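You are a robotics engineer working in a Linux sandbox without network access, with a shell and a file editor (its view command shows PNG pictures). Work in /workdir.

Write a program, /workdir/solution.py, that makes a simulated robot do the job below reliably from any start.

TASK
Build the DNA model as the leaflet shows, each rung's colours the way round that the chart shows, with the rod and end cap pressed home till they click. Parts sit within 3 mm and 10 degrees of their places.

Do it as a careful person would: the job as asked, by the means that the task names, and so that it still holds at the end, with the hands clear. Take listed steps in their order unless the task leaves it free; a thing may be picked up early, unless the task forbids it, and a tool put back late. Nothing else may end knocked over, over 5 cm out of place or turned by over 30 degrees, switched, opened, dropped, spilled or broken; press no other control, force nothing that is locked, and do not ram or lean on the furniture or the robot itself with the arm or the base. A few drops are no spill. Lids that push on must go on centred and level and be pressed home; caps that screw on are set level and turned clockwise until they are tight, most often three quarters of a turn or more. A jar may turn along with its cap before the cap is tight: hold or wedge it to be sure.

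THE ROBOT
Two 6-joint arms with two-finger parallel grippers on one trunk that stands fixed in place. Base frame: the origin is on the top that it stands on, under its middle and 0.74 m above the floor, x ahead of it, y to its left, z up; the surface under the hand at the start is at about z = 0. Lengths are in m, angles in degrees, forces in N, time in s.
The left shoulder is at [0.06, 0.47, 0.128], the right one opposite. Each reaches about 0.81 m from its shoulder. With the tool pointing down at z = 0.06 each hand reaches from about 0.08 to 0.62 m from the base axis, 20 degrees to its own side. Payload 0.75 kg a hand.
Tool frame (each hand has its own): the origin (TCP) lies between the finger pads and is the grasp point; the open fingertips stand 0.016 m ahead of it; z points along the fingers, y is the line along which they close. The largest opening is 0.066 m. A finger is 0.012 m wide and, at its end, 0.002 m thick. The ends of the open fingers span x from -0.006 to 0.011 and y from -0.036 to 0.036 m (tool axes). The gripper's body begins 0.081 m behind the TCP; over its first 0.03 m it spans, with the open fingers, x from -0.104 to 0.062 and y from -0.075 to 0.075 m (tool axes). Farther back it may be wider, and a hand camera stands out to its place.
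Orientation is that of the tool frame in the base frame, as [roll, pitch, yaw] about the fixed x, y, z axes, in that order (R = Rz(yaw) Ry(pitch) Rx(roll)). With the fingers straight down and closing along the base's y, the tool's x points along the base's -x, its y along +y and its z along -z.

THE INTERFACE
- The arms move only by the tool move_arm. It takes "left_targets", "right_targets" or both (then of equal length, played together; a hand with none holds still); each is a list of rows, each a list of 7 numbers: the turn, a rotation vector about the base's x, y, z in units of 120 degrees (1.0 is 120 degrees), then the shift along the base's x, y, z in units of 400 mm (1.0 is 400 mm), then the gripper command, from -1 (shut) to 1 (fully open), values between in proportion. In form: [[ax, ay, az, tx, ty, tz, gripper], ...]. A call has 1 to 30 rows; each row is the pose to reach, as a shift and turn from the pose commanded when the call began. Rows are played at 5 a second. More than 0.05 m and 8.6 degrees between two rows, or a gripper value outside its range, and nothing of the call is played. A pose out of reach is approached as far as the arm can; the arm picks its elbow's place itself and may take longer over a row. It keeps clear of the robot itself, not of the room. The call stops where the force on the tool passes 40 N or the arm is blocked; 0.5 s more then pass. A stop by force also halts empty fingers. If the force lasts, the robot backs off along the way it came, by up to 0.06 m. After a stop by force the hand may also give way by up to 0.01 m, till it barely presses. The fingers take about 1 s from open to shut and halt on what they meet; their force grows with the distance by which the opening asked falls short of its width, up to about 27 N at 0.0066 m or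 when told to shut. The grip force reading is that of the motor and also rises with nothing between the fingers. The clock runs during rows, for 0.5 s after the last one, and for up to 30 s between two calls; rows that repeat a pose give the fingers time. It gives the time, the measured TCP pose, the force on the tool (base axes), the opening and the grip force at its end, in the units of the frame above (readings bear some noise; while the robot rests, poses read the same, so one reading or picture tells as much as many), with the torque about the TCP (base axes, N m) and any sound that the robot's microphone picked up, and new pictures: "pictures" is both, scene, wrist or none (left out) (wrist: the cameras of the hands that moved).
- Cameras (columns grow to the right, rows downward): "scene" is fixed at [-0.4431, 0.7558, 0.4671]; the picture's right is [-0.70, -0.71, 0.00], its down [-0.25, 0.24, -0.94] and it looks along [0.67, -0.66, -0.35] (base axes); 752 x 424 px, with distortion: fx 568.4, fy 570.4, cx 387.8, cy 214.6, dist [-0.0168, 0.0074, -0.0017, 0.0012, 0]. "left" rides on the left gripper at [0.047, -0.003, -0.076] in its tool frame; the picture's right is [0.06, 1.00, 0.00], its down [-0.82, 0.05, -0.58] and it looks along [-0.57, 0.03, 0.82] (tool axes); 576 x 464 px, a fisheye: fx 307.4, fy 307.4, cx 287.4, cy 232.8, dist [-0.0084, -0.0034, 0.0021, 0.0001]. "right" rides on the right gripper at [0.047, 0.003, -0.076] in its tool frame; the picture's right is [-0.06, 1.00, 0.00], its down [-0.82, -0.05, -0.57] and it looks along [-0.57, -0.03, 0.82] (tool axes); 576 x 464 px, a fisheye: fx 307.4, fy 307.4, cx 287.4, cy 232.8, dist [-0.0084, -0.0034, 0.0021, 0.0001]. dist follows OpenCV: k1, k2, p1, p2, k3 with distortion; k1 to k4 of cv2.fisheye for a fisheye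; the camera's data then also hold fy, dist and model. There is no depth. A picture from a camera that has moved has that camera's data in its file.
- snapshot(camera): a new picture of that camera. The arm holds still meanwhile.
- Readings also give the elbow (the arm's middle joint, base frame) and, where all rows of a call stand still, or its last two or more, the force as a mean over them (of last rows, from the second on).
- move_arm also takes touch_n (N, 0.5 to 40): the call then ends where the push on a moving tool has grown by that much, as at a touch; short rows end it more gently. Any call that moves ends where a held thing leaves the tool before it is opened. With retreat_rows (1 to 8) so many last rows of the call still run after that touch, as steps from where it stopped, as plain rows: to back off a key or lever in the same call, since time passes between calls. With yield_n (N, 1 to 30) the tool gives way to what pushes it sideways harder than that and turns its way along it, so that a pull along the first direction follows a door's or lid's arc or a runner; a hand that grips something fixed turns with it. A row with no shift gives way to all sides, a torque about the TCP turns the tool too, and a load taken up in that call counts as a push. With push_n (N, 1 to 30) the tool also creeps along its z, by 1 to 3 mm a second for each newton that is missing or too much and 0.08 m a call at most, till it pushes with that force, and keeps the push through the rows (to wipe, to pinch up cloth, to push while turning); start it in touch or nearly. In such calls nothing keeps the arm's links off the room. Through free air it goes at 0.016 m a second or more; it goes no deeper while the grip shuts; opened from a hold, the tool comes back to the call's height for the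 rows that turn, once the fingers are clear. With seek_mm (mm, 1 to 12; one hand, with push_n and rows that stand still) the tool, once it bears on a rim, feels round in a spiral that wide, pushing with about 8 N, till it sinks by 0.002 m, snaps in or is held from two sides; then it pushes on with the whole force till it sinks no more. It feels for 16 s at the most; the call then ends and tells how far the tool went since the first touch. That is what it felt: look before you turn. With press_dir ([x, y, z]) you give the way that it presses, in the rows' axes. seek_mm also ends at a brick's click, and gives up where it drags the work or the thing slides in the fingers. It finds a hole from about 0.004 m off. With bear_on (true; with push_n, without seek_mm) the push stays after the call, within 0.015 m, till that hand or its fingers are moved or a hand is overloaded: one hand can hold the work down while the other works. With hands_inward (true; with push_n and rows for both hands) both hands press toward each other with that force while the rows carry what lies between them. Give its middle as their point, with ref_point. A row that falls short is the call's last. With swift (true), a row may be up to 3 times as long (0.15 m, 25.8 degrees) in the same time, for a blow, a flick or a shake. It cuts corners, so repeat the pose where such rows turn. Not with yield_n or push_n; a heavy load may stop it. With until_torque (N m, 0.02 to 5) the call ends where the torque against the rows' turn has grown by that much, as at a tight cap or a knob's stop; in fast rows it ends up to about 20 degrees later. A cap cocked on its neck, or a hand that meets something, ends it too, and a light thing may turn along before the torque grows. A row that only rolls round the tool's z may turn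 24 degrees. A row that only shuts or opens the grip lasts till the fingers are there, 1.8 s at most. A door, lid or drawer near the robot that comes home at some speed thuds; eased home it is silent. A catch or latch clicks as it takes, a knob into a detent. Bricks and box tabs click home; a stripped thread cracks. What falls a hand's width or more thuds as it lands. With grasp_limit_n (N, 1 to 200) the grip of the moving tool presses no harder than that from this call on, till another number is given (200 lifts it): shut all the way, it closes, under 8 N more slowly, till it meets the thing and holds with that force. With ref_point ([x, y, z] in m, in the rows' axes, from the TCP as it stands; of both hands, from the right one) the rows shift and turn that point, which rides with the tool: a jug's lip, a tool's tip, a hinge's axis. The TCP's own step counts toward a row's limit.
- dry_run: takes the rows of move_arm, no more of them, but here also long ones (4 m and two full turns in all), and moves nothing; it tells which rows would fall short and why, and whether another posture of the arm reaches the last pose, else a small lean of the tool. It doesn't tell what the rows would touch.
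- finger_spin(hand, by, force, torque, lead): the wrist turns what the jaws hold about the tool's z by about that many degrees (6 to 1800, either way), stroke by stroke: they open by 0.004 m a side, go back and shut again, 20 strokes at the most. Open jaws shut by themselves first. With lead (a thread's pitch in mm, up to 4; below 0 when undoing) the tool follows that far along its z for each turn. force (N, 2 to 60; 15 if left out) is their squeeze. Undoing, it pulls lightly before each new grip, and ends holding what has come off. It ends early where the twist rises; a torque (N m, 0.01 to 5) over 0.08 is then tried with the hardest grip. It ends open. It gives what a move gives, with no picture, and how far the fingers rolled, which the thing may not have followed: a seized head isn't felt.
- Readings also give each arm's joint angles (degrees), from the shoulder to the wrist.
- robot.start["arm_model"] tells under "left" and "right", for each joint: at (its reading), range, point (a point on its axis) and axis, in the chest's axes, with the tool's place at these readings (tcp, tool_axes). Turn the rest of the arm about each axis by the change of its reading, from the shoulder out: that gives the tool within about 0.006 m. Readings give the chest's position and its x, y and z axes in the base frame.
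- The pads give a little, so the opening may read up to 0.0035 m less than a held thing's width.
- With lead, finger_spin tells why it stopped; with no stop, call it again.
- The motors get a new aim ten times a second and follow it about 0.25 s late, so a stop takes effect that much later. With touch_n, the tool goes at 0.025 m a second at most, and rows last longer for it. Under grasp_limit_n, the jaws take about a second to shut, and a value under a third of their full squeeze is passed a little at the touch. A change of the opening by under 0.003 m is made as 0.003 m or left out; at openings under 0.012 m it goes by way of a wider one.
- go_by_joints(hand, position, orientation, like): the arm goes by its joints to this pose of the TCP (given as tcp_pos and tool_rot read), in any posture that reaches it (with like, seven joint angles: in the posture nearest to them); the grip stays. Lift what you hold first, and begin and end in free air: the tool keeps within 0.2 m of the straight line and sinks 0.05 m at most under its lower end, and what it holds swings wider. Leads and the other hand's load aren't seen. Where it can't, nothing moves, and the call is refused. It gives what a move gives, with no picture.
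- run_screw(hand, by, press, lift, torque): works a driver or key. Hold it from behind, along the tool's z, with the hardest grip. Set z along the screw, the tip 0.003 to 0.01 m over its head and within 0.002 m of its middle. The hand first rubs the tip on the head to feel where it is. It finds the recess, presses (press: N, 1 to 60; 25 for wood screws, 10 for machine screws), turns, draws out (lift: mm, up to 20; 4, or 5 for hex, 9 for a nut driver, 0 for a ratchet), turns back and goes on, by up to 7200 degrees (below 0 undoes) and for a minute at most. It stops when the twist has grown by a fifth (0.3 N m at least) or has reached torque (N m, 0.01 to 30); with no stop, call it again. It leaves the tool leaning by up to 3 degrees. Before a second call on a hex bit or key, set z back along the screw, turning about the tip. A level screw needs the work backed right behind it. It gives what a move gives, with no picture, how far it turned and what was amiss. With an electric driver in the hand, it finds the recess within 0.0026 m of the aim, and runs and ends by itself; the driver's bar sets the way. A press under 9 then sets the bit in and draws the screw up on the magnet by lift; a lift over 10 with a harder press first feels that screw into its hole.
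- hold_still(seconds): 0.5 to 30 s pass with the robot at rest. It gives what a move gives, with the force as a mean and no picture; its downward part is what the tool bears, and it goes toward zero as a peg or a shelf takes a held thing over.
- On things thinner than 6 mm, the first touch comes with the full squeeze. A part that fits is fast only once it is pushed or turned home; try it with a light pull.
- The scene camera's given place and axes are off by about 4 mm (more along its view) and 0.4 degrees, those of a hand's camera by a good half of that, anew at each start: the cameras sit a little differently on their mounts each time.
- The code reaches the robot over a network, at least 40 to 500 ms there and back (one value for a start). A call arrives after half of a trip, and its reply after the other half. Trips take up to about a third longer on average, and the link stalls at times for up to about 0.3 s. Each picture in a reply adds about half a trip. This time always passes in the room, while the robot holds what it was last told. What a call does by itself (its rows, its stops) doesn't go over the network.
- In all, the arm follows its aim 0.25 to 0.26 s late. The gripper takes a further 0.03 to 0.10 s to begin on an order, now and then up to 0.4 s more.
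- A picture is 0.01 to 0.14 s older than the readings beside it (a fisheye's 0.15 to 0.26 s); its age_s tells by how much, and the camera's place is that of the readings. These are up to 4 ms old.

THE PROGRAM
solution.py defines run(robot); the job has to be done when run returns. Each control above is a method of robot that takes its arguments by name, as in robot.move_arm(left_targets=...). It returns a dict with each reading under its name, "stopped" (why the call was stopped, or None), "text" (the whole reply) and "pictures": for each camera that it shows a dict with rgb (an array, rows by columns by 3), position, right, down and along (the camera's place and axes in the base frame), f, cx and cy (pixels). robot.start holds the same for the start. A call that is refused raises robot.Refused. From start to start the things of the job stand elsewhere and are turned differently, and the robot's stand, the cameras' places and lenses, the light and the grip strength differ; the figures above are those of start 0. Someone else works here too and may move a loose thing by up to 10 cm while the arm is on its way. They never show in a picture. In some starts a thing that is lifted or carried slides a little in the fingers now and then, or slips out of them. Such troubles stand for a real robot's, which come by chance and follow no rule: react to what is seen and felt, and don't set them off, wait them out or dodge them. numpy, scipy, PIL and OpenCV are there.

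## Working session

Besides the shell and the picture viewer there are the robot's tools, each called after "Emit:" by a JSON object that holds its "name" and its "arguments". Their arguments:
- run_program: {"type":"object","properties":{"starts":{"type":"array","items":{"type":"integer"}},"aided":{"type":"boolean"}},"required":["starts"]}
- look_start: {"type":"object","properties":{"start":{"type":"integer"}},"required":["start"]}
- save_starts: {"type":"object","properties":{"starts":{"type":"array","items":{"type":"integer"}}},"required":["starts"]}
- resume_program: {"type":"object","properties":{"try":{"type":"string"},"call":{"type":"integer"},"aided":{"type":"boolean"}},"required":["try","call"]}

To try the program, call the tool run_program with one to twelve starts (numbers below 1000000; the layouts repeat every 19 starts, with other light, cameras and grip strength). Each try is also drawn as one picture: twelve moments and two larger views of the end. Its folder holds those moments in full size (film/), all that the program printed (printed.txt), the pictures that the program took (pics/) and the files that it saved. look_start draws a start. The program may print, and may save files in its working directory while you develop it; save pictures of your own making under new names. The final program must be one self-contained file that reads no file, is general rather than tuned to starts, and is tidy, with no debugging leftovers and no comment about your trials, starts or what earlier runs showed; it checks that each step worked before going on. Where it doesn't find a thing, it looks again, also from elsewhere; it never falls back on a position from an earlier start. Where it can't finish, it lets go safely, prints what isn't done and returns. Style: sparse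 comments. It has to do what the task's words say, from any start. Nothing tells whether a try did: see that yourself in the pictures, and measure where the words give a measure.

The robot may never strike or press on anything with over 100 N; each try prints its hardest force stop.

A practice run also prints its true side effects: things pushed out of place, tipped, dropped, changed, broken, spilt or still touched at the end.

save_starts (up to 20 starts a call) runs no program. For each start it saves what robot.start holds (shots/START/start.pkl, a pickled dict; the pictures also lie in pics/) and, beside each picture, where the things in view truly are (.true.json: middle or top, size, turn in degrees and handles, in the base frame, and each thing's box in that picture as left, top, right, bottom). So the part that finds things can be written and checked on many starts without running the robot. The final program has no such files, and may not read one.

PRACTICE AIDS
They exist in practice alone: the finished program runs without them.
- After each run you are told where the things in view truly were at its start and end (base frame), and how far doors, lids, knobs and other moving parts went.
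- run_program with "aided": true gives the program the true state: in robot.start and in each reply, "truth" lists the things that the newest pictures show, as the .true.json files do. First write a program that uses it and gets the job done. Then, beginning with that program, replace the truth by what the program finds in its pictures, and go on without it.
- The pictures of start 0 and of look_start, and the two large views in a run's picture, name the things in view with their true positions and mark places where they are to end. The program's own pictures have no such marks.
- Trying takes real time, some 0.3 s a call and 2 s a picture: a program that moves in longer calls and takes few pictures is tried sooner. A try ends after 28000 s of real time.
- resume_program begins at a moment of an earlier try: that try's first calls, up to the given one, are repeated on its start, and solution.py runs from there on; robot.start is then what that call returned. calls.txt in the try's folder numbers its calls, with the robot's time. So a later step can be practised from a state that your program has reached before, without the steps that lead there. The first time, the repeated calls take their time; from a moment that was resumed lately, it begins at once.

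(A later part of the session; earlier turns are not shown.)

```bash
cd /workdir; cat src/e_room.py src/f_arm.py
```

```text
# ---------------------------------------------------------------- the map of the table

CELL, CORNER, CELLS = 4 * MM, np.array([-.3, -.8]), (300, 400)
GRID = np.dstack([*(np.indices(CELLS) * CELL + CORNER[:, None, None]), np.zeros(CELLS)])

# How far a fit may shift and turn a thing from where it is expected, in its own axes.
UNSURE = np.r_[10 * MM, 10 * MM, .3 * MM, .1 * DEG, .1 * DEG, 10 * DEG]
STANDING = np.r_[10 * MM, 10 * MM, 1 * MM, .1 * DEG, .1 * DEG, 10 * DEG]


def cell(P):
    index = np.clip(np.rint((P[..., :2] - CORNER) / CELL).astype(int), 0, np.array(CELLS) - 1)
    return index[..., 0], index[..., 1]


def disc(radius):
    return cv2.getStructuringElement(cv2.MORPH_ELLIPSE, (2 * round(radius / CELL) + 1,) * 2)


def mosaic(views, colour, z):
    """Seen from above: how often each cell shows a colour at height z, and whether it was in sight."""
    total, weight = np.zeros(CELLS), np.zeros(CELLS)
    for view in views:
        P = GRID + (0, 0, z)
        uv = view.project(P)
        w = unit(view.eye - P)[..., 2] ** 8
        total += w * view.sample(view.masks[colour], uv)
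        weight += w * view.sample(view.free, uv)
    return total / (weight + 1e-9), weight > .01


def relief(things):
    heights, tops = np.zeros(CELLS, np.float32), []
    for thing in things:
        for form, size, _ in thing.shape:
            if form == 'box':
                P = size.reshape(2, 3)[np.array(list(np.ndindex(2, 2, 2))), range(3)]
            elif form == 'ball':
                P = size[:3] + size[3] * (CIRCLE + (0, 0, 1))
            else:
                P = np.vstack([size[0] * CIRCLE + (0, 0, z) for z in size[1:]])
            tops.append(move(thing.T, P))
    for P in sorted(tops, key=lambda P: P[:, 2].max()):
        cv2.fillConvexPoly(heights, cv2.convexHull(np.array(cell(P), np.int32).T[:, ::-1].copy()), float(P[:, 2].max()))
    return heights


def robot_relief():
    """The arms' bases, and the mast that leans back from the origin."""
    x, y = GRID[..., 0], GRID[..., 1]
    bases, mast = np.hypot(x - .06, np.abs(y) - .47), np.hypot(x, y)
    parts = ((bases < .11, .02), (bases < .07, .17), (mast < .053, .045), (mast < .046, .07), (mast < .035, .105),
             ((np.abs(y) < .022) & (x < .02), .1 + 3 * (.02 - x)))
    return np.max([where * height for where, height in parts], 0).astype(np.float32)


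class Room:
    """What is known of the table and the things on it."""

    def __init__(self):
        self.things, self.model, self.stored, self.wall = [], [], [], -1
        self.table, self.fixed = np.ones(CELLS, bool), np.zeros(CELLS, np.float32)

    def of(self, *kinds):
        return [t for t in self.things if t.kind in kinds and t not in self.model]

    def find_ground(self, views):
        """Finds the bare table, and from it the boards that lean behind it and the wall."""
        x, y = GRID[..., 0], GRID[..., 1]
        share, seen = mosaic(views, 'bare', 0)
        bare = cv2.morphologyEx((share > .5).astype(np.uint8), cv2.MORPH_OPEN, disc(8 * MM))
        bare[(x < .38) & (cv2.dilate(relief(self.things), disc(12 * MM)) > 0)] = 1
        bare = cv2.morphologyEx(bare, cv2.MORPH_CLOSE, disc(40 * MM))
        labels = ndimage.label(bare)[0]
        self.table = ndimage.binary_fill_holes(labels == np.bincount(labels[labels > 0]).argmax())
        edge = ndimage.minimum_filter1d(np.where(~self.table & (x > .38), x, 1).min(0), 7)
        self.fixed = np.clip(1.4 * (x - edge + CELL), 0, .27).astype(np.float32)
        self.wall = np.percentile(np.where(self.table, y, 0).min(1)[(x[:, 0] > .14) & (x[:, 0] < .45)], 85)
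        self.fixed[y < self.wall - CELL] = 1
        print('wall', self.wall) #dbg
        self.fixed = np.maximum(self.fixed, robot_relief())

    def heights(self, margin, skip=()):
        return cv2.dilate(np.maximum(self.fixed, relief(t for t in self.things if t not in skip)), disc(margin))

    def locate(self, kind, views):
        """Finds the foot or the holder by its colour, and carries along what stands in it."""
        colour, z, half, group = dict(foot=('foot', 8 * MM, (75 * MM, 55 * MM), self.model),
                                      holder=('wood', 18 * MM, (73 * MM, 28 * MM), self.stored))[kind]
        (own, _), (bare, _) = mosaic(views, colour, z), mosaic(views, 'bare', z)
        own, bare = (own * self.table).astype(np.float32), bare.astype(np.float32)
        offsets, best = np.mgrid[-28:29, -28:29].transpose(1, 2, 0) * CELL, (0, None)
        for a in np.arange(0, 180, 3) * DEG:
            beyond = (np.abs(offsets @ rz(a)[:2, :2]) - half).max(-1)
            inside, around = np.float32(beyond < 0), np.float32((beyond >= 0) & (beyond < 12 * MM))
            score = (cv2.filter2D(own, -1, inside - around) + cv2.filter2D(bare, -1, .3 * around - inside)) / inside.sum()
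            if score.max() > best[0]:
                best = score.max(), pose(rz(a), GRID[np.unravel_index(score.argmax(), CELLS)])
        print('locate', kind, round(float(best[0]), 2)) #dbg
        if best[0] < .4:
            return False
        if not group:
            group += [Thing(kind, np.eye(4))] + [Thing(k, T) for k, T in IN_HOLDER.items() if kind == 'holder']
            self.things += group
        near = sorted(views, key=lambda v: norm(v.eye - best[1][:3, 3]) + 1 - v.shows(move(best[1], SPAN)).mean())[:3]
        trials = []
        for a in (0, np.pi):
            put(group, best[1] @ turn(a))
            trials.append((*fit(near, group, self.things, UNSURE, (8, 5, 3, 2)), group[0].T))
        share, _, T = max(trials, key=lambda trial: trial[0])
        print('  ways', [t[:2] for t in trials]) #dbg
        put(group, pose(rz(yaw(T)), T[:3, 3] * (1, 1, 0)))
        return share > .5

    def refit(self, view, group, spread, least=.5, **how):
        """Fits things that are known roughly; leaves them as they were if the picture does not bear them out."""
        before = group[0].T
        share, count = fit([view], group, self.things, spread, **how)
        show(view, group[0], share, count, before) #dbg
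        if share < least or count < 12:
            put(group, before)
        return share >= least and count >= 12

    def hidden(self, view, P):
        return (cast(self.model + self.stored, view.eye, unit(P - view.eye))[0] < norm(P - view.eye)).any()

    def update(self, view):
        """Forgets loose parts that have gone, and notes those that are new or have moved."""
        self.things = [t for t in self.things if t in self.model or t.kind not in LOOSE or t.p[2] > .01
                       or norm(t.p - view.eye) > .45 or not view.lacks(t)]
        for thing, _, _ in view.spot():
            if not self.table[cell(thing.p)] or norm(thing.p - view.eye) > .48 or self.hidden(view, move(thing.T, SPAN / 3)):
                continue
            if any(alike(thing, known, 5 * MM, 5 * DEG) for known in self.things):
                continue
            same = [t for t in self.of(*LOOSE) if t.p[2] < .01 and norm(t.p - thing.p) < 22 * MM]
            share, count = fit([view], [thing], [t for t in self.things if t not in same], UNSURE, (6, 3, 2))
            if share > .6 and count > 20:
                print('   new' if not same else '   moved', thing.kind, thing.p.round(3), round(share, 2), count, (same[0].p - thing.p).round(3) if same else '') #dbg
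                if same and same[0].kind == thing.kind:
                    same[0].T = shift(*thing.p - same[0].p) @ same[0].T if thing.kind in ROUND else thing.T
                else:
                    self.things = [t for t in self.things if t not in same] + [thing]


# ---------------------------------------------------------------- the arms

OPEN, DOWN = 66 * MM, (0, 0, -1)
STIFFNESS = np.array([110, 240, 240, 50, 50, 20])


def slack(side, q):
    """How far friction lets each joint trail its command."""
    return np.array([.27, .2 + .085 * abs(gravity(side, q)[1]), .33, .13, .1, .2]) * DEG


def borne(side, q):
    """The commanded pose that holds the joints at q against their own weight."""
    return fk(side, q - np.array([0, .17, .17, .45, .45, 0]) * DEG * gravity(side, q))


def span(a, b):
    """Roughly how far the hand goes between two postures."""
    return norm((a - b) * (.5, .5, .4, .15, .2, .1))


def steps(side, a, b, length, angle):
    """Joint angles from a to b, no step longer than given."""
    poses = [fk(side, q) for q in np.linspace(a, b, 7)]
    far, turned = np.max([apart(A, B) for A, B in zip(poses, poses[1:])], 0) * 6
    count = max(far / length, turned / angle, np.abs(b - a).max() / angle / 1.3)
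    return list(np.linspace(a, b, int(count) + 2)[1:])


class Arm:
    """Moves one arm in true coordinates, leading each joint by what its friction holds back."""

    def __init__(self, robot, side):
        self.robot, self.side = robot, side
        mount = inv(self.tool_reading(robot.start)) @ picture_pose(robot.start['pictures'][side])
        self.geometry = Geometry(side, mount)
        self.lead, self.width, self.clicked = np.zeros(6), OPEN, False
        self.held = self.hold = self.pinch = None
        self.shunned, self.wall = [], -1
        self.note(robot.start)

    def tool_reading(self, reply):
        R = Rotation.from_euler('xyz', reply[self.side + '_tool_rot'], degrees=True).as_matrix()
        return pose(R, reply[self.side + '_tcp_pos'])

    def note(self, reply):
        self.reading, self.opening = ik(self.side, self.tool_reading(reply)), reply[self.side + '_grip_width']
        self.clicked |= any(sound in str(reply.get('heard')) for sound in ('snap', 'click'))
        self.force = reply[self.side + '_wrist_force'] #dbg
        if self.held:
            self.held.T = self.T @ self.hold

    @property
    def q(self):
        return self.geometry.true(self.reading)

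    @property
    def T(self):
        return fk(self.side, self.q)

    def clearance(self, q):
        """How much nearer the hand may come to the arm's base, or the upper arm to the wall."""
        crank = shoulder(self.side) + rz(q[0]) @ ry(q[1]) @ (UPPER_ARM * (0, 0, 1))
        return min(from_base(q), crank[1] - self.wall - 50 * MM)

    def leeway(self, q):
        """The room that is left in the joints, as an angle."""
        reading = q - self.geometry.x[:6]
        return min(np.minimum(reading - Q_LOW, Q_HIGH - reading).min(), 8 * self.clearance(q))

    def command(self, aims, rest=1):
        """Plays joint aims. The lead that is left is kept whole, as the hand may bear on something."""
        last, path = self.reading + self.lead, []
        for aim in aims:
            path += steps(self.side, path[-1] if path else last, aim, 48 * MM, 8.3 * DEG)
        path += path[-1:] * rest
        while path:
            rows, base = [], borne(self.side, last)
            for last in path[:30]:
                C = borne(self.side, last)
                rows.append([*untwist(C @ inv(base))[3:] / (120 * DEG), *(C - base)[:3, 3] / .4, self.width / OPEN * 2 - 1])
            path = path[30:]
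            reply = self.robot.move_arm(**{self.side + '_targets': np.array(rows).tolist()})
            self.note(reply)
            self.lead = last - self.reading
            short = any('out of reach' in key for key in reply) and span(last, self.reading) > 12 * MM
            if reply['stopped'] or short:
                print(reply['text']) #dbg
                self.lead = np.zeros(6)
                raise Trouble(reply['stopped'] or 'a pose is out of reach')

    def play(self, qs, rest=1, free=True):
        lead, last, aims, before = self.lead, self.reading, [], self.reading
        for q in map(self.geometry.read, qs):
            going, most = np.abs(q - last) > .08 * DEG, slack(self.side, q)
            lead, last = np.where(going, np.sign(q - last) * most, np.clip(lead, -most, most)), np.where(going, q, last)
            aims.append(q + lead)
        self.command(aims, rest)
        if free:
            moved = (self.reading - before) * np.sign(lead) > .25 * DEG
            self.lead = np.clip(np.where(moved, .6 * lead + .4 * self.lead, self.lead), -most, most)

    def swing(self, q, pace=40 * MM):
        self.play(steps(self.side, self.q, q, pace, 3.3 * pace))

    def glide(self, T, pace=15 * MM, free=True):
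        """Moves the tool along a straight line. Gives what is left of the way."""
        start = self.T
        far, turned = apart(start, T)
        count = int(max(far / pace, turned / (3.3 * pace))) + 1
        self.play([ik(self.side, between(start, T, (k + 1) / count)) for k in range(count)], free=free)
        print('   glide', self.side, round(far / MM), ((T - self.T)[:3, 3] / MM).round(1), round(apart(T, self.T)[1] / DEG, 2), np.round(self.force, 1), (self.lead / DEG).round(2)) #dbg
        return (T - self.T)[:3, 3]

    def creep(self, T, way, stages=(11, 7, 3.5, 0)):
        """Comes to a pose in short steps along one way, so that the joints keep turning the same way round.
        Tells whether the way was free."""
        rests = (self.glide(shift(*-np.array(way) * left * MM) @ T) @ way for left in stages)
        return all(rest < 6.5 * MM or k == 0 for k, rest in enumerate(rests))

    def press(self, point, limit, give):
        """Pushes straight down with a point of the tool, ever harder, till a click or till it has sunk too far."""
        start, trim = self.T, np.zeros(6)
        for force in np.arange(3, limit + 1, 3):
            sunk = move(start, point)[2] - move(self.T, point)[2]
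            if sunk > give:
                break
            q = ik(self.side, shift(z=-sunk) @ start)
            places, axes, T = chain(self.side, q)
            torque = -force * np.cross(axes, move(T, point) - places)[:, 2]
            trim += .7 * (q - self.q)
            friction = np.clip(2 * torque, -1, 1) * slack(self.side, q)
            self.command([self.geometry.read(q) + trim + friction + torque / STIFFNESS])
            print('   press', force, ((move(self.T, point) - move(start, point)) / MM).round(1), (untwist(self.T @ inv(start))[3:] / DEG).round(1), np.round(self.force, 1), 'lead', (self.lead / DEG).round(2), 'tq', torque.round(1), self.clicked) #dbg
            if self.clicked:
                break
        self.command([self.reading])

    def grip(self, width):
        self.width = width
        self.command([self.reading + self.lead], rest=2)

    def take(self, thing):
        self.held, self.hold = thing, inv(self.T) @ thing.T

    def let_go(self):
        self.held = None
        self.grip(self.pinch.gape)

    def look(self):
        view = View(self.robot.snapshot(camera=self.side)['pictures'][self.side], self.geometry, self.opening)
        self.lead, self.reading = self.lead + self.reading - view.q, view.q
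        if self.held:
            self.held.T = self.T @ self.hold
        return view
```

```bash
cd /workdir; cat src/g_plan.py
```

```text
# ---------------------------------------------------------------- grips and ways

def surface(*corners):
    axes = [np.linspace(a, b, (b - a) // 13 + 2) for a, b in zip(corners[:3], corners[3:])]
    P = np.stack(np.meshgrid(*axes), -1).reshape(-1, 3)
    return P[((P == P.min(0)) | (P == P.max(0))).any(1)] * MM


PALM = np.vstack([surface(40, -12, -90, 62, 12, -69), surface(-35, -75, -111, 35, 75, -81),
                  surface(-108, -25, -140, -30, 25, -81), surface(-35, -35, -240, 35, 35, -111)])
BLADE = np.array([(2.6 + a * np.interp(z, (-56, -34, 16), (31, 23, 5.3)), b * np.interp(z, (-34, 16), (20, 2)), z)
                  for z in np.linspace(16, -81, 11) for a in (-1, 0, 1) for b in (0, 1)]) * MM
PINCH = np.array([2.6, 0, 9]) * MM
BACK = shift(z=-60 * MM)

# How many turns of a part are alike.
SYMMETRY = dict(red=1, yellow=1, spacer=2, cap=24, plate=2, rod=24)


class Grip:
    """The tool's pose on a part, the width between the fingers, and how much speaks against it."""

    def __init__(self, heading, pitch, point, width, cost):
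        self.T = hand(heading * DEG, pitch * DEG, np.array(point) * MM) @ shift(*-PINCH)
        self.width, self.gape, self.cost = width * MM, (width + 22) * MM, cost * DEG
        self.name = (heading, pitch, point) #dbg

    def fits(self, opening):
        return abs(opening + MM - self.width) < min(3.5 * MM, .55 * self.width)


def hub_grips(pitches, headings):
    return [Grip(h, pitch, (0, 0, 12.5), 28, cost) for pitch in pitches for h, cost in headings]


# At a pitch of 48 degrees the camera just clears the rod, and the palm just clears the table.
ALONG_BAR = [(end + s * a, cost) for end in (0, 180) for s in (1, -1) for a, cost in ((4, 0), (11, 1), (17, 5), (24, 14))]
ALL_ROUND = [(a, 0) for a in range(0, 180, 12)]
FITTING = dict(red=hub_grips([48], ALONG_BAR), yellow=hub_grips([48], ALONG_BAR), spacer=hub_grips([48], ALL_ROUND),
               cap=[Grip(0, pitch, (0, 0, 15), 24, (90 - pitch) / 5) for pitch in (90, 75, 65, 55, 47)],
               rod=[Grip(0, pitch, (0, 0, z), 10, (44 - pitch) / 2) for pitch, z in ((44, 42), (38, 65), (30, 90))],
               plate=[Grip(0, pitch, (x, 0, 24), 3, abs(90 - pitch) / 10 + abs(x) / 8)
                      for pitch in (125, 116, 108, 99, 90, 75, 60, 48) for x in (0, -16, 16)])
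# A rung that lies close along an arm's base can only be taken by a bead.
RUNG_GRIPS = hub_grips([90, 75, 60, 48], ALONG_BAR) + [
    Grip(a - s * 90, pitch, (s * 47.5, s * 16.5, 17), 14, 25) for s in (1, -1) for a in (-20, 0, 20) for pitch in (52, 68)]
CARRYING = dict(FITTING, red=RUNG_GRIPS, yellow=RUNG_GRIPS, spacer=hub_grips([90, 70, 50], ALL_ROUND[::2]))


def raised(T, height):
    return shift(z=height) @ T


def body(side, q, width, cargo=np.zeros((0, 3))):
    """Points of a hand, its forearm and what it carries."""
    places, _, T = chain(side, q)
    finger = BLADE + (0, width / 2, 0)
    forearm = np.linspace(places[2], places[3], 16)[:, None] + 30 * MM * CIRCLE[::4] - (0, 0, 30 * MM)
    return np.vstack([move(T, np.vstack([PALM, finger, finger * (1, -1, 1), cargo])), *forearm])


def points_of(kind):
    return outline(SHAPES[kind], np.ones(3))[0]


class Space:
    """The room that is free above the table, with a tight and a wide margin."""

    def __init__(self, room, skip=()):
        self.tight, self.wide = room.heights(4 * MM, skip), room.heights(16 * MM, skip)

    @staticmethod
    def gap(heights, P):
        return (P[:, 2] - heights[cell(P)]).min()

    def ease(self, arm, T, width, rise):
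        """Room left in the joints to work at a pose, to back off from it and to lift; below 0 where it can't be."""
        poses = [T @ BACK, T] + [raised(T, z) for z in np.linspace(0, rise, int(rise / .09) + 2)[1:]]
        qs, room = [], 15 * DEG
        for P in poses:
            qs.append(ik(arm.side, P))
            room = min(room, arm.leeway(qs[-1]))
            if room < 0 or T[1, 3] * SIDES[arm.side] < -.22:
                return -1
        if np.abs(np.diff(qs, axis=0)).max() > 50 * DEG:
            return -1
        P = body(arm.side, qs[1], width)
        if min(self.gap(self.tight, P - T[:3, 2] * back) for back in (0, .012, .025, .04, .06)) < 2.5 * MM:
            return -1
        return room if self.gap(self.wide, P) > 0 else room / 2

    def options(self, arms, kind, T, grips, rise=50 * MM):
        """For each arm and grip: its ease, the part's pose and the joint angles, in each of the part's like turns."""
        found = {}
        for a in np.arange(SYMMETRY[kind]) * 2 * np.pi / SYMMETRY[kind]:
            for arm in arms:
                for grip in grips:
                    tool = T @ turn(a) @ grip.T
                    ease = self.ease(arm, tool, grip.gape, rise)
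                    if ease > 0:
                        q = ik(arm.side, tool)
                        ease -= 12 * DEG * sum(np.exp(-(span(q, other) / .06) ** 2) for other in arm.shunned)
                        found.setdefault((arm, grip), []).append((ease, T @ turn(a), q))
        return found

    def route(self, arm, goal):
        """A clear way: up from the start, through the joints and down to the goal. Gives its stations."""
        cargo = move(arm.hold, points_of(arm.held.kind)) if arm.held else np.zeros((0, 3))
        here, there, dice = arm.q, ik(arm.side, goal), np.random.default_rng(0)

        def free(q):
            P = body(arm.side, q, max(arm.width, arm.opening), cargo)
            return self.gap(heights, P) > margin and arm.clearance(q) > margin - 7 * MM

        def above(T):
            qs = [ik(arm.side, T)]
            for z in np.arange(.02, .33, .02):
                q = ik(arm.side, raised(T, z))
                if arm.leeway(q) < -2 * DEG or np.abs(q - qs[-1]).max() > 25 * DEG:
                    break
                qs.append(q)
            return [q for q in qs if free(q)]

        def clear(a, b):
            return all(map(free, np.linspace(a, b, int(span(a, b) / .01) + 3)[1:-1]))

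        for heights, margin in ((self.wide, 15 * MM), (self.wide, 5 * MM), (self.tight, 5 * MM)):
            starts, ends = above(arm.T), above(goal)
            ways = [[a, b] for a in starts for b in ends]
            for k in dice.integers(len(ways), size=400) if ways else ():
                via = np.mean(ways[k], 0) + dice.normal((0, -20, 0, 0, 0, 0), 20) * DEG
                if arm.leeway(via) > 0 and free(via):
                    ways.append([ways[k][0], via, ways[k][1]])
            for way in sorted(ways, key=lambda way: sum(map(span, [here] + way, way + [there])) + .1 * len(way)):
                if all(map(clear, way, way[1:])):
                    return way
            print('   no way with margin', margin, len(starts), len(ends)) #dbg
        raise Trouble('no clear way')

    def usable(self, arm, poses):
        """Those poses that can be taken, in their order, but the cramped ones last."""
        def room(T):
            q = ik(arm.side, T)
            return min(arm.leeway(q) / (5 * DEG), self.gap(self.tight, body(arm.side, q, arm.opening)) / .01, 1)

        return sorted((T for T in poses if room(T) > -.4), key=lambda T: -room(T))


def join(picks, ends):
    """The best pair of a way to take a part and a way to set it down: merit, arm, grip and the part's two poses."""
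    pairs = [(min(a, b) + .1 * (a + b) - grip.cost - 3 * DEG * norm(qa - qb), arm, grip, A, B)
             for (arm, grip), firsts in picks.items() for a, A, qa in firsts for b, B, qb in ends.get((arm, grip), ())]
    return max(pairs, key=lambda pair: pair[0], default=None)


def lay_bys(room, space, part):
    """Clear spots on the table, the nearest first."""
    clear = cv2.erode(np.uint8(room.table & (space.wide == 0)), disc(16 * MM))[::8, ::8]
    spots = GRID[::8, ::8][clear > 0]
    return spots[np.argsort(norm(spots - part.p) + .5 * np.abs(spots[:, 1]))]


def relay(room, space, part, picks, ends):
    """The best way to lay a part down so that it can be taken again as one of the ends needs."""
    wanted = sorted(ends, key=lambda key: key[1].cost - max(end[0] for end in ends[key]))
    wanted = [key for arm in {key[0] for key in ends} for key in [k for k in wanted if k[0] is arm][:2]]
    points, best = points_of(part.kind), None
    for spot in lay_bys(room, space, part):
        for arm, grip in wanted:
            radial = np.arctan2(*(spot - shoulder(arm.side))[1::-1])
            for heading in radial + np.array([0, 25, -25, 50, -50]) * DEG:
                S = pose(rz(heading - np.arctan2(*grip.T[1::-1, 2])), spot)
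                under = cell(move(S, points))
                if space.wide[under].any() or not room.table[under].all():
                    continue
                again = join(space.options([arm], part.kind, S, [grip]), ends)
                if not again or best and again[0] <= best[0]:
                    continue
                downs = {}
                for carrier, hold in picks:
                    downs.update(space.options([carrier], part.kind, S, [hold]))
                first = join(picks, downs)
                if first and (not best or min(first[0], again[0]) > best[0]):
                    best = (min(first[0], again[0]), *first[1:])
                    if best[0] > 7 * DEG:
                        return best
    return best


def plan(room, arms, kind, place, rise):
    """The next move towards a place: part, arm, grip, the part's poses before and after, and if it is the last."""
    skip = [t for t in room.model if t.kind == 'rod'] + [arm.held for arm in arms]
    ends = Space(room, skip).options(arms, kind, place, FITTING[kind], rise)
    if not ends:
        raise Trouble('its place is out of reach')
    holder = next((arm for arm in arms if arm.held), None)
    parts = [holder.held] if holder else sorted(room.of(kind), key=lambda part: norm(part.p - place[:3, 3]))
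    spaces, moves = {part: Space(room, [part]) for part in parts}, []

    def picks(part, grips):
        if holder:
            return {(holder, holder.pinch): [(15 * DEG, part.T, holder.q)]}
        return spaces[part].options(arms, kind, part.T, grips)

    for part in parts:
        way = join(picks(part, {grip: 0 for _, grip in ends}), ends)
        moves += [(way[0] + 5 * DEG, part, *way[1:], True)] if way else []
    for part in parts if kind in LOOSE else ():
        if any(move[0] > 5 * DEG for move in moves):
            break
        way = relay(room, spaces[part], part, picks(part, CARRYING[kind]), ends)
        moves += [(way[0], part, *way[1:], False)] if way else []
    if not moves:
        raise Trouble('there is no way to take it' if parts else 'it is not in sight')
    print('  plan', kind, 'ends', round(max(e[0] for v in ends.values() for e in v) / DEG), 'merit', round(max(m[0] for m in moves) / DEG)) #dbg
    return max(moves, key=lambda move: move[0])[1:]
```

```bash
cd /workdir; cat src/h_task.py
```

```text
# ---------------------------------------------------------------- the job

# Places of the left tool for looking round: x, y, z, heading, pitch, camera up. The right one's are mirrored.
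PARK = (.3, .42, .32, 0, 90, False)
SURVEY = [(.4, .42, .32, 0, 90, False), (.4, .2, .31, 0, 90, False), (.26, .16, .31, 0, 95, False),
          (.24, .42, .32, 0, 95, False), (.17, .25, .31, -20, 100, False), (.27, .07, .29, -70, 70, False),
          (.3, .04, .29, -100, 50, True), (.3, .04, .16, -100, 50, True), (.27, .06, .16, -25, 55, True),
          (.27, .06, .29, -25, 50, True)]
HOMEWARD = (.27, .12, .3, 0, 90, False)

STEPS = ([(kind, ON_FOOT[kind]) for kind in ('plate', 'rod', 'spacer')]
         + [(kind, turn(a * DEG) @ shift(z=FIRST_RUNG + k * RISE)) for k, (kind, a) in enumerate(CHART)]
         + [('cap', ON_FOOT['cap'])])

# How far a part may shift (mm) and turn (degrees) in the fingers.
IN_HAND = dict(red=(4, 1, 4, 1, 8, 4), yellow=(4, 1, 4, 1, 8, 4), spacer=(4, 1, 4, .5, 1, 1), cap=(4, 1, 4, .5, 1, 1),
               plate=(2, .2, 2, .2, 4, .2), rod=(2, 1, .5, 2, 8, 1))
ON_ROD = np.r_[1 * MM, 1 * MM, 4 * MM, 2 * DEG, 2 * DEG, 10 * DEG]
IN_SLOT = np.r_[2 * MM, 1 * MM, 4 * MM, 4 * DEG, 6 * DEG, 1 * DEG]
GUESSES = [np.zeros(3)] * 2 + [CIRCLE[6 * k % 16] * (1.2 + .15 * k) * MM for k in range(14)]
FINGERTIP = np.array([-2.7, 0, 16]) * MM
HOVER, STIR = 26 * MM, (1.5, 2.5, 3.5)


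def station(arm, x, y, z, heading, pitch, camera_up):
    s = SIDES[arm.side]
    return hand(heading * s * DEG, pitch * DEG, (x, y * s, z), camera_up)


def mouth(kind, seat):
    """How far above its seat a part first meets the model, and how far above that it is clear of it."""
    return dict(plate=21 * MM, rod=30 * MM).get(kind, ROD_TOP) - seat[2, 3], HOVER + 18 * MM * (kind == 'rod')


class Job:
    def __init__(self, robot):
        self.robot, self.arms, self.room = robot, [Arm(robot, side) for side in SIDES], Room()
        self.lean, self.searches, self.unpressed = np.zeros(3), 0, False
        self.aim = self.seat = self.placed = None

    @property
    def foot(self):
        return self.room.model[0]

    def survey(self):
        room, views = self.room, []
        for arm in self.arms:
            inward = .2 * (shoulder(arm.side) - arm.T[:3, 3])
            arm.glide(shift(*inward[:2], .32 - arm.T[2, 3]) @ arm.T, 30 * MM)
        for arm in self.arms:
            arm.swing(ik(arm.side, station(arm, *PARK)))
        for arm in self.arms:
            for place in SURVEY + [HOMEWARD, PARK]:
                arm.swing(ik(arm.side, station(arm, *place)))
                views += [arm.look()] if place in SURVEY else []
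            find_mount(views[-len(SURVEY):][:5])
        room.things = calibrate_roughly(views)
        room.find_ground(views)
        for arm in self.arms:
            arm.wall = room.wall
        room.things = [t for t in room.things if room.table[cell(t.p)]]
        for kind in ('foot', 'holder'):
            room.locate(kind, views)
        calibrate_finely(views, room.things)
        for view in views:
            view.prepare()
            room.update(view)

    def search(self):
        """Looks over the table again with the empty hands, each time from other places."""
        room, views = self.room, []
        self.searches += 1
        aside = shift(*CIRCLE[5 * self.searches % 16] * .03 + (0, 0, .02))
        for arm in (arm for arm in self.arms if not arm.held):
            arm.width = OPEN
            for T in Space(room).usable(arm, [aside @ station(arm, *place) for place in SURVEY[:6]]):
                self.travel(arm, T)
                views.append(arm.look())
        room.locate('foot', views)
        if len(room.model) < 3:
            room.locate('holder', views)
        for view in views:
            room.update(view)
        print('  SEARCH', sorted((t.kind, *t.p[:2].round(2).tolist()) for t in room.of(*LOOSE))) #dbg

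    def park(self, arm):
        place = station(arm, *PARK)
        if arm.held:
            place = max((pose(rz(a) @ arm.T[:3, :3], place[:3, 3]) for a in np.arange(0, 360, 15) * DEG),
                        key=lambda T: min(arm.leeway(ik(arm.side, T)), .2) - .1 * span(ik(arm.side, T), arm.q))
        if norm((arm.T - place)[:3, 3]) > .03:
            self.follow(arm, place)

    def travel(self, arm, goal):
        for other in self.arms:
            if other is not arm:
                self.park(other)
        self.follow(arm, goal)

    def follow(self, arm, goal):
        way = Space(self.room, [arm.held]).route(arm, goal)
        if span(arm.q, way[0]) > 1 * MM:
            arm.glide(fk(arm.side, way[0]), 25 * MM)
        for q in way[1:]:
            arm.swing(q)
        if span(way[-1], ik(arm.side, goal)) > 1 * MM:
            arm.glide(goal, 25 * MM)

    def inspect(self, arm, part, grip):
        """Looks at a part from close by. Tells whether it lies as the plan assumed."""
        room, assumed = self.room, part.T
        arm.width = OPEN
        self.travel(arm, part.T @ grip.T @ BACK)
        view = arm.look()
        room.update(view)
        if part not in room.things:
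            return False
        if not room.refit(view, room.stored if part in room.stored else [part], UNSURE, .4):
            raise Trouble('it is not where it was')
        if part.kind == 'spacer' and not find_teeth(view, part, room.things):
            raise Trouble('its teeth do not show')
        far, turned = apart(assumed, part.T)
        return far < 15 * MM and turned < 8 * DEG

    @staticmethod
    def close_on(arm, part, grip):
        tool = part.T @ grip.T
        arm.width, arm.pinch = grip.gape, grip
        for _ in range(3):
            free = arm.creep(tool, tool[:3, 2], (16, 9, 4, 0))
            if not free or apart(arm.T, tool)[0] < 2.5 * MM:
                break
        if free:
            arm.grip(0)
        print('   opening', arm.opening, (untwist(inv(grip.T) @ inv(part.T) @ arm.T) / np.r_[[MM] * 3, [DEG] * 3]).round(1)) #dbg
        if not grip.fits(arm.opening):
            arm.let_go()
            arm.glide(tool @ BACK)
            raise Trouble('the grip missed')
        x, _, z, _, pivot, _ = untwist(inv(arm.T) @ tool)
        part.T = arm.T @ twist((x, 0, z, 0, pivot, 0)) @ inv(grip.T)
        arm.take(part)

    def pick(self, arm, part, grip):
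        self.close_on(arm, part, grip)
        if part in self.room.stored:
            self.room.stored.remove(part)
            arm.glide(raised(arm.T, 45 * MM), 5 * MM)

    def lay(self, arm, place):
        part, tool = arm.held, place @ inv(arm.hold)
        self.travel(arm, raised(tool, 30 * MM))
        arm.creep(tool, DOWN, (14, 6, 0))
        arm.let_go()
        part.T = pose(rz(yaw(part.T)), part.p * (1, 1, 0))
        arm.glide(arm.T @ BACK)

    def tool_at(self, arm, seat, height):
        """The tool's pose with its part at some height over the seat, following the rod's lean."""
        return shift(*self.lean * (seat[2, 3] + height) / ROD_TOP) @ raised(self.foot.T @ seat, height) @ inv(arm.hold)

    def see_model(self, view):
        put(self.room.model, pose(rz(yaw(self.foot.T)), self.foot.p * (1, 1, 0)))
        return self.room.refit(view, self.room.model, STANDING)

    def take_aim(self, arm, over):
        """Looks from behind and beside a pose over the model, and finds the foot or the rod's top. Gives the view."""
        room, back, aside = self.room, -unit(over[:3, 0] * (1, 1, 0)), over[:3, 1]
        if aside @ (self.foot.p - over[:3, 3]) < -.02:
            aside = -aside
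        poses = [shift(*b * back + a * aside) @ over for b in (.04, .018) for a in (.028, -.028)]
        for T in Space(room, [arm.held]).usable(arm, poses)[:2]:
            self.travel(arm, T)
            view = arm.look()
            lean = find_top(view, self.foot.p + (0, 0, ROD_TOP), [arm.held] if arm.held else []) if len(room.model) > 2 else None
            self.lean = np.zeros(3) if lean is None else lean
            if lean is not None or self.see_model(view):
                return view
        raise Trouble('the model is not where it was')

    def see_hold(self, arm, view):
        """Finds the part in the fingers. Tells whether it is still held well enough to be fitted."""
        part = arm.held
        frame = pose(part.T[:3, :3] @ rz(np.arctan2(*arm.pinch.T[1::-1, 1]) - np.pi / 2), move(arm.T, PINCH))
        spread = np.repeat((MM, DEG), 3) * IN_HAND[part.kind]
        seen = self.room.refit(view, [part], spread, reaches=(12, 8, 5, 3, 2), frame=frame)
        arm.take(part)
        slid = untwist(inv(arm.hold @ arm.pinch.T @ shift(*PINCH)) @ shift(*PINCH))
        print('   HOLD', part.kind, seen, (slid / np.r_[[MM] * 3, [DEG] * 3]).round(1)) #dbg
        return part.kind not in LOOSE or seen and norm(slid[:3]) < 5.5 * MM and abs(slid[4]) < 8 * DEG

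    @staticmethod
    def sink(arm, target, slack, radii):
        """Lowers a part to a pose, stirring it in ever wider circles if it catches. Tells whether it got there."""
        arm.glide(target, 2.5 * MM, free=False)
        for radius in radii:
            if (arm.T - target)[2, 3] > slack:
                print('   stir', radius, ((arm.T - target)[:3, 3] / MM).round(1)) #dbg
                arm.play([ik(arm.side, shift(*p) @ target) for p in CIRCLE * radius * MM], free=False)
        print('   SINK', arm.held.kind, ((arm.T - target)[:3, 3] / MM).round(1)) #dbg
        return (arm.T - target)[2, 3] < slack

    def enter(self, arm, seat):
        """Sets a part on its opening, and lifts it off again to try anew, till it sinks in."""
        kind = arm.held.kind
        (top, hover), depth = mouth(kind, seat), (9 if kind in LOOSE else 6) * MM
        for guess in GUESSES:
            if not self.see_hold(arm, self.take_aim(arm, self.tool_at(arm, seat, top + hover))):
                arm.pinch = copy(arm.pinch)
                return False
            rim = shift(*guess) @ self.tool_at(arm, seat, top)
            free = arm.creep(rim, DOWN, [left for left in (hover / MM - 3, 30, 21, 12, 7, 3.5) if left < hover / MM - 2])
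            if free and self.sink(arm, raised(rim, -depth), depth / 2, () if kind in LOOSE else STIR) or arm.clicked:
                return True
            early = (arm.T - rim)[2, 3]
            if kind not in LOOSE and early > 3 * MM:
                print('   EARLY', early) #dbg
                arm.hold = arm.hold @ shift(z=-early)
            arm.glide(raised(arm.T, hover + 5 * MM), 8 * MM)
        raise Trouble('it does not go in')

    def lower(self, arm, seat):
        """Brings a part down to its seat, and presses it home if it is one that clicks."""
        kind, height = arm.held.kind, (arm.held.T - self.foot.T @ seat)[2, 3]
        for left in np.linspace(height, 8 * MM, int(height / .07) + 2)[1:] if height > 14 * MM else ():
            if arm.glide(self.tool_at(arm, seat, left), 6 * MM)[2] < -12 * MM:
                return
        self.sink(arm, self.tool_at(arm, seat, -2 * MM), 4 * MM, STIR if kind == 'plate' else ())
        if kind in CLICKING and not arm.clicked:
            arm.press(PINCH, 24, (10 if kind == 'rod' else 3) * MM)

    def release(self, arm, seat):
        self.placed = arm, arm.held, seat
        with suppress(Trouble):
            self.lower(arm, seat)
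        arm.let_go()
        arm.glide(arm.T @ BACK)

    def see_seat(self, view, part, due):
        """Finds a part that has been let go on the model. Tells whether it is there."""
        others, trials = [t for t in self.room.things if t is not part], []
        for a in (0, 12, -12, 24, -24, 36, -36, 54, -54, 72, -72, 90, -90) if part.kind in PAIRS else (0,):
            part.T = due @ turn(a * DEG)
            share, _ = fit([view], [part], others, IN_SLOT if part.kind == 'plate' else ON_ROD)
            trials.append((view.mismatch(others + [part], due[:3, 3], .06), part.T))
            show(view, part, share, _, due) #dbg
            if share > .6:
                break
        mismatch, part.T = min(trials, key=lambda trial: trial[0])
        print('   THERE', part.kind, round(mismatch, 3), round(view.mismatch(others, due[:3, 3], .06), 3)) #dbg
        return mismatch < view.mismatch(others, due[:3, 3], .06)

    def verify(self, arm, part, seat):
        """Accepts the part that was let go on the model if it is in its seat, and else takes it again."""
        room, stand = self.room, self.foot.T @ seat @ arm.pinch.T @ BACK
        if apart(arm.T, stand)[0] > .03:
            self.travel(arm, stand)
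        view = arm.look()
        if not self.see_model(view):
            raise Trouble('the model is not where it was')
        due = self.foot.T @ seat
        if not self.see_seat(view, part, due) and not (part.kind in CLICKING and arm.clicked):
            self.placed = None
            room.things.remove(part)
            raise Trouble('it is not on the model')
        if part.kind == 'spacer':
            find_teeth(view, part, room.things)
        off = untwist(inv(due) @ part.T)
        print('   CHECK', part.kind, (off / np.r_[[MM] * 3, [DEG] * 3]).round(1), arm.clicked) #dbg
        if part.kind in CLICKING or abs(off[2]) < 2.4 * MM and np.abs(off[4:]).max() < 8 * DEG:
            part.T, self.placed = due, None
            self.unpressed = part.kind in CLICKING and not arm.clicked
            room.model.append(part)
            return
        self.close_on(arm, part, arm.pinch)
        if part.kind != 'plate':
            with suppress(Trouble):
                arm.glide(raised(arm.T, 3 * MM))
                arm.glide(self.tool_at(arm, seat, 7 * MM))
        self.release(arm, seat)

    def push_home(self, part):
        """Presses on a part's top with the shut fingers till it clicks."""
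        space, top = Space(self.room), move(part.T, (0, 0, part.shape[-1][1][2]))
        ways = [(arm, hand(heading * DEG, pitch * DEG, top) @ shift(*-FINGERTIP))
                for arm in self.arms for heading in range(0, 360, 15) for pitch in (85, 70, 55)]
        arm, T = max(ways, key=lambda way: space.ease(way[0], raised(way[1], 5 * MM), 0, HOVER) - way[1][2, 2] * 5 * DEG)
        arm.width, arm.clicked = 0, False
        for _ in range(3):
            if part.kind == 'rod':
                self.take_aim(arm, raised(T, HOVER))
            else:
                self.travel(arm, raised(T, HOVER))
            arm.creep(shift(*self.lean) @ T, DOWN, (HOVER / MM - 3, 13, 8, 4, 1))
            arm.press(FINGERTIP, 33, 9 * MM)
            arm.glide(raised(arm.T, HOVER + 5 * MM), 8 * MM)
            if arm.clicked:
                self.unpressed = False
                return
        raise Trouble('it does not click')

    def advance(self, kind, seat):
        """Makes the next move towards a step."""
        if not self.room.model:
            raise Trouble('the foot is not in sight')
        if self.unpressed:
            return self.push_home(self.room.model[-1])
        if self.placed:
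            return self.verify(*self.placed)
        part, arm, grip, part.T, place, last = plan(self.room, self.arms, kind, self.foot.T @ seat, sum(mouth(kind, seat)))
        print('  move', kind, arm.side, grip.name, part.p.round(3), place[:3, 3].round(3), last) #dbg
        if not arm.held:
            self.aim = arm, part.T @ grip.T
            if not self.inspect(arm, part, grip):
                return
            self.pick(arm, part, grip)
        self.aim = arm, place @ grip.T
        if not last:
            return self.lay(arm, place)
        self.seat, arm.clicked = pose(rz(yaw(inv(self.foot.T) @ place)), seat[:3, 3]), False
        if self.enter(arm, self.seat):
            self.release(arm, self.seat)

    def recover(self):
        """After a failed move: shuns its posture, feels what the hands still hold, and looks round."""
        if self.aim:
            arm, T = self.aim
            arm.shunned.append(ik(arm.side, T))
        self.aim, reply = None, self.robot.hold_still(seconds=1)
        for arm in self.arms:
            arm.note(reply)
            if arm.held and not arm.pinch.fits(arm.opening):
                print('  LOST', arm.held.kind, arm.held.p.round(3), arm.opening) #dbg
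                part, arm.held = arm.held, None
                if self.seat is not None and norm(part.p[:2] - (self.foot.T @ self.seat)[:2, 3]) < 15 * MM:
                    self.placed, part.T = (arm, part, self.seat), self.foot.T @ self.seat
                else:
                    self.room.things.remove(part)
        self.search()

    def step(self, kind, seat):
        count, trouble, self.seat = max(len(self.room.model), 1), None, None
        for _ in range(24):
            try:
                if trouble:
                    self.recover()
                trouble = None
                self.advance(kind, seat)
            except Trouble as error:
                trouble = error
                print('  TROUBLE', kind, error) #dbg
                note_trouble(kind, error) #dbg
            if len(self.room.model) > count and not self.unpressed:
                for arm in self.arms:
                    arm.shunned = []
                return
        raise trouble or Trouble('it does not stay in place')

    def build(self):
        if not self.room.model: #dbg
            self.survey()
        for kind, seat in STEPS[max(len(self.room.model) - 1, 0):]:
            checkpoint(self) #dbg
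            self.step(kind, seat)
        for arm in self.arms:
            self.park(arm)
        checkpoint(self) #dbg


def run(robot):
    Job(robot).build()
```

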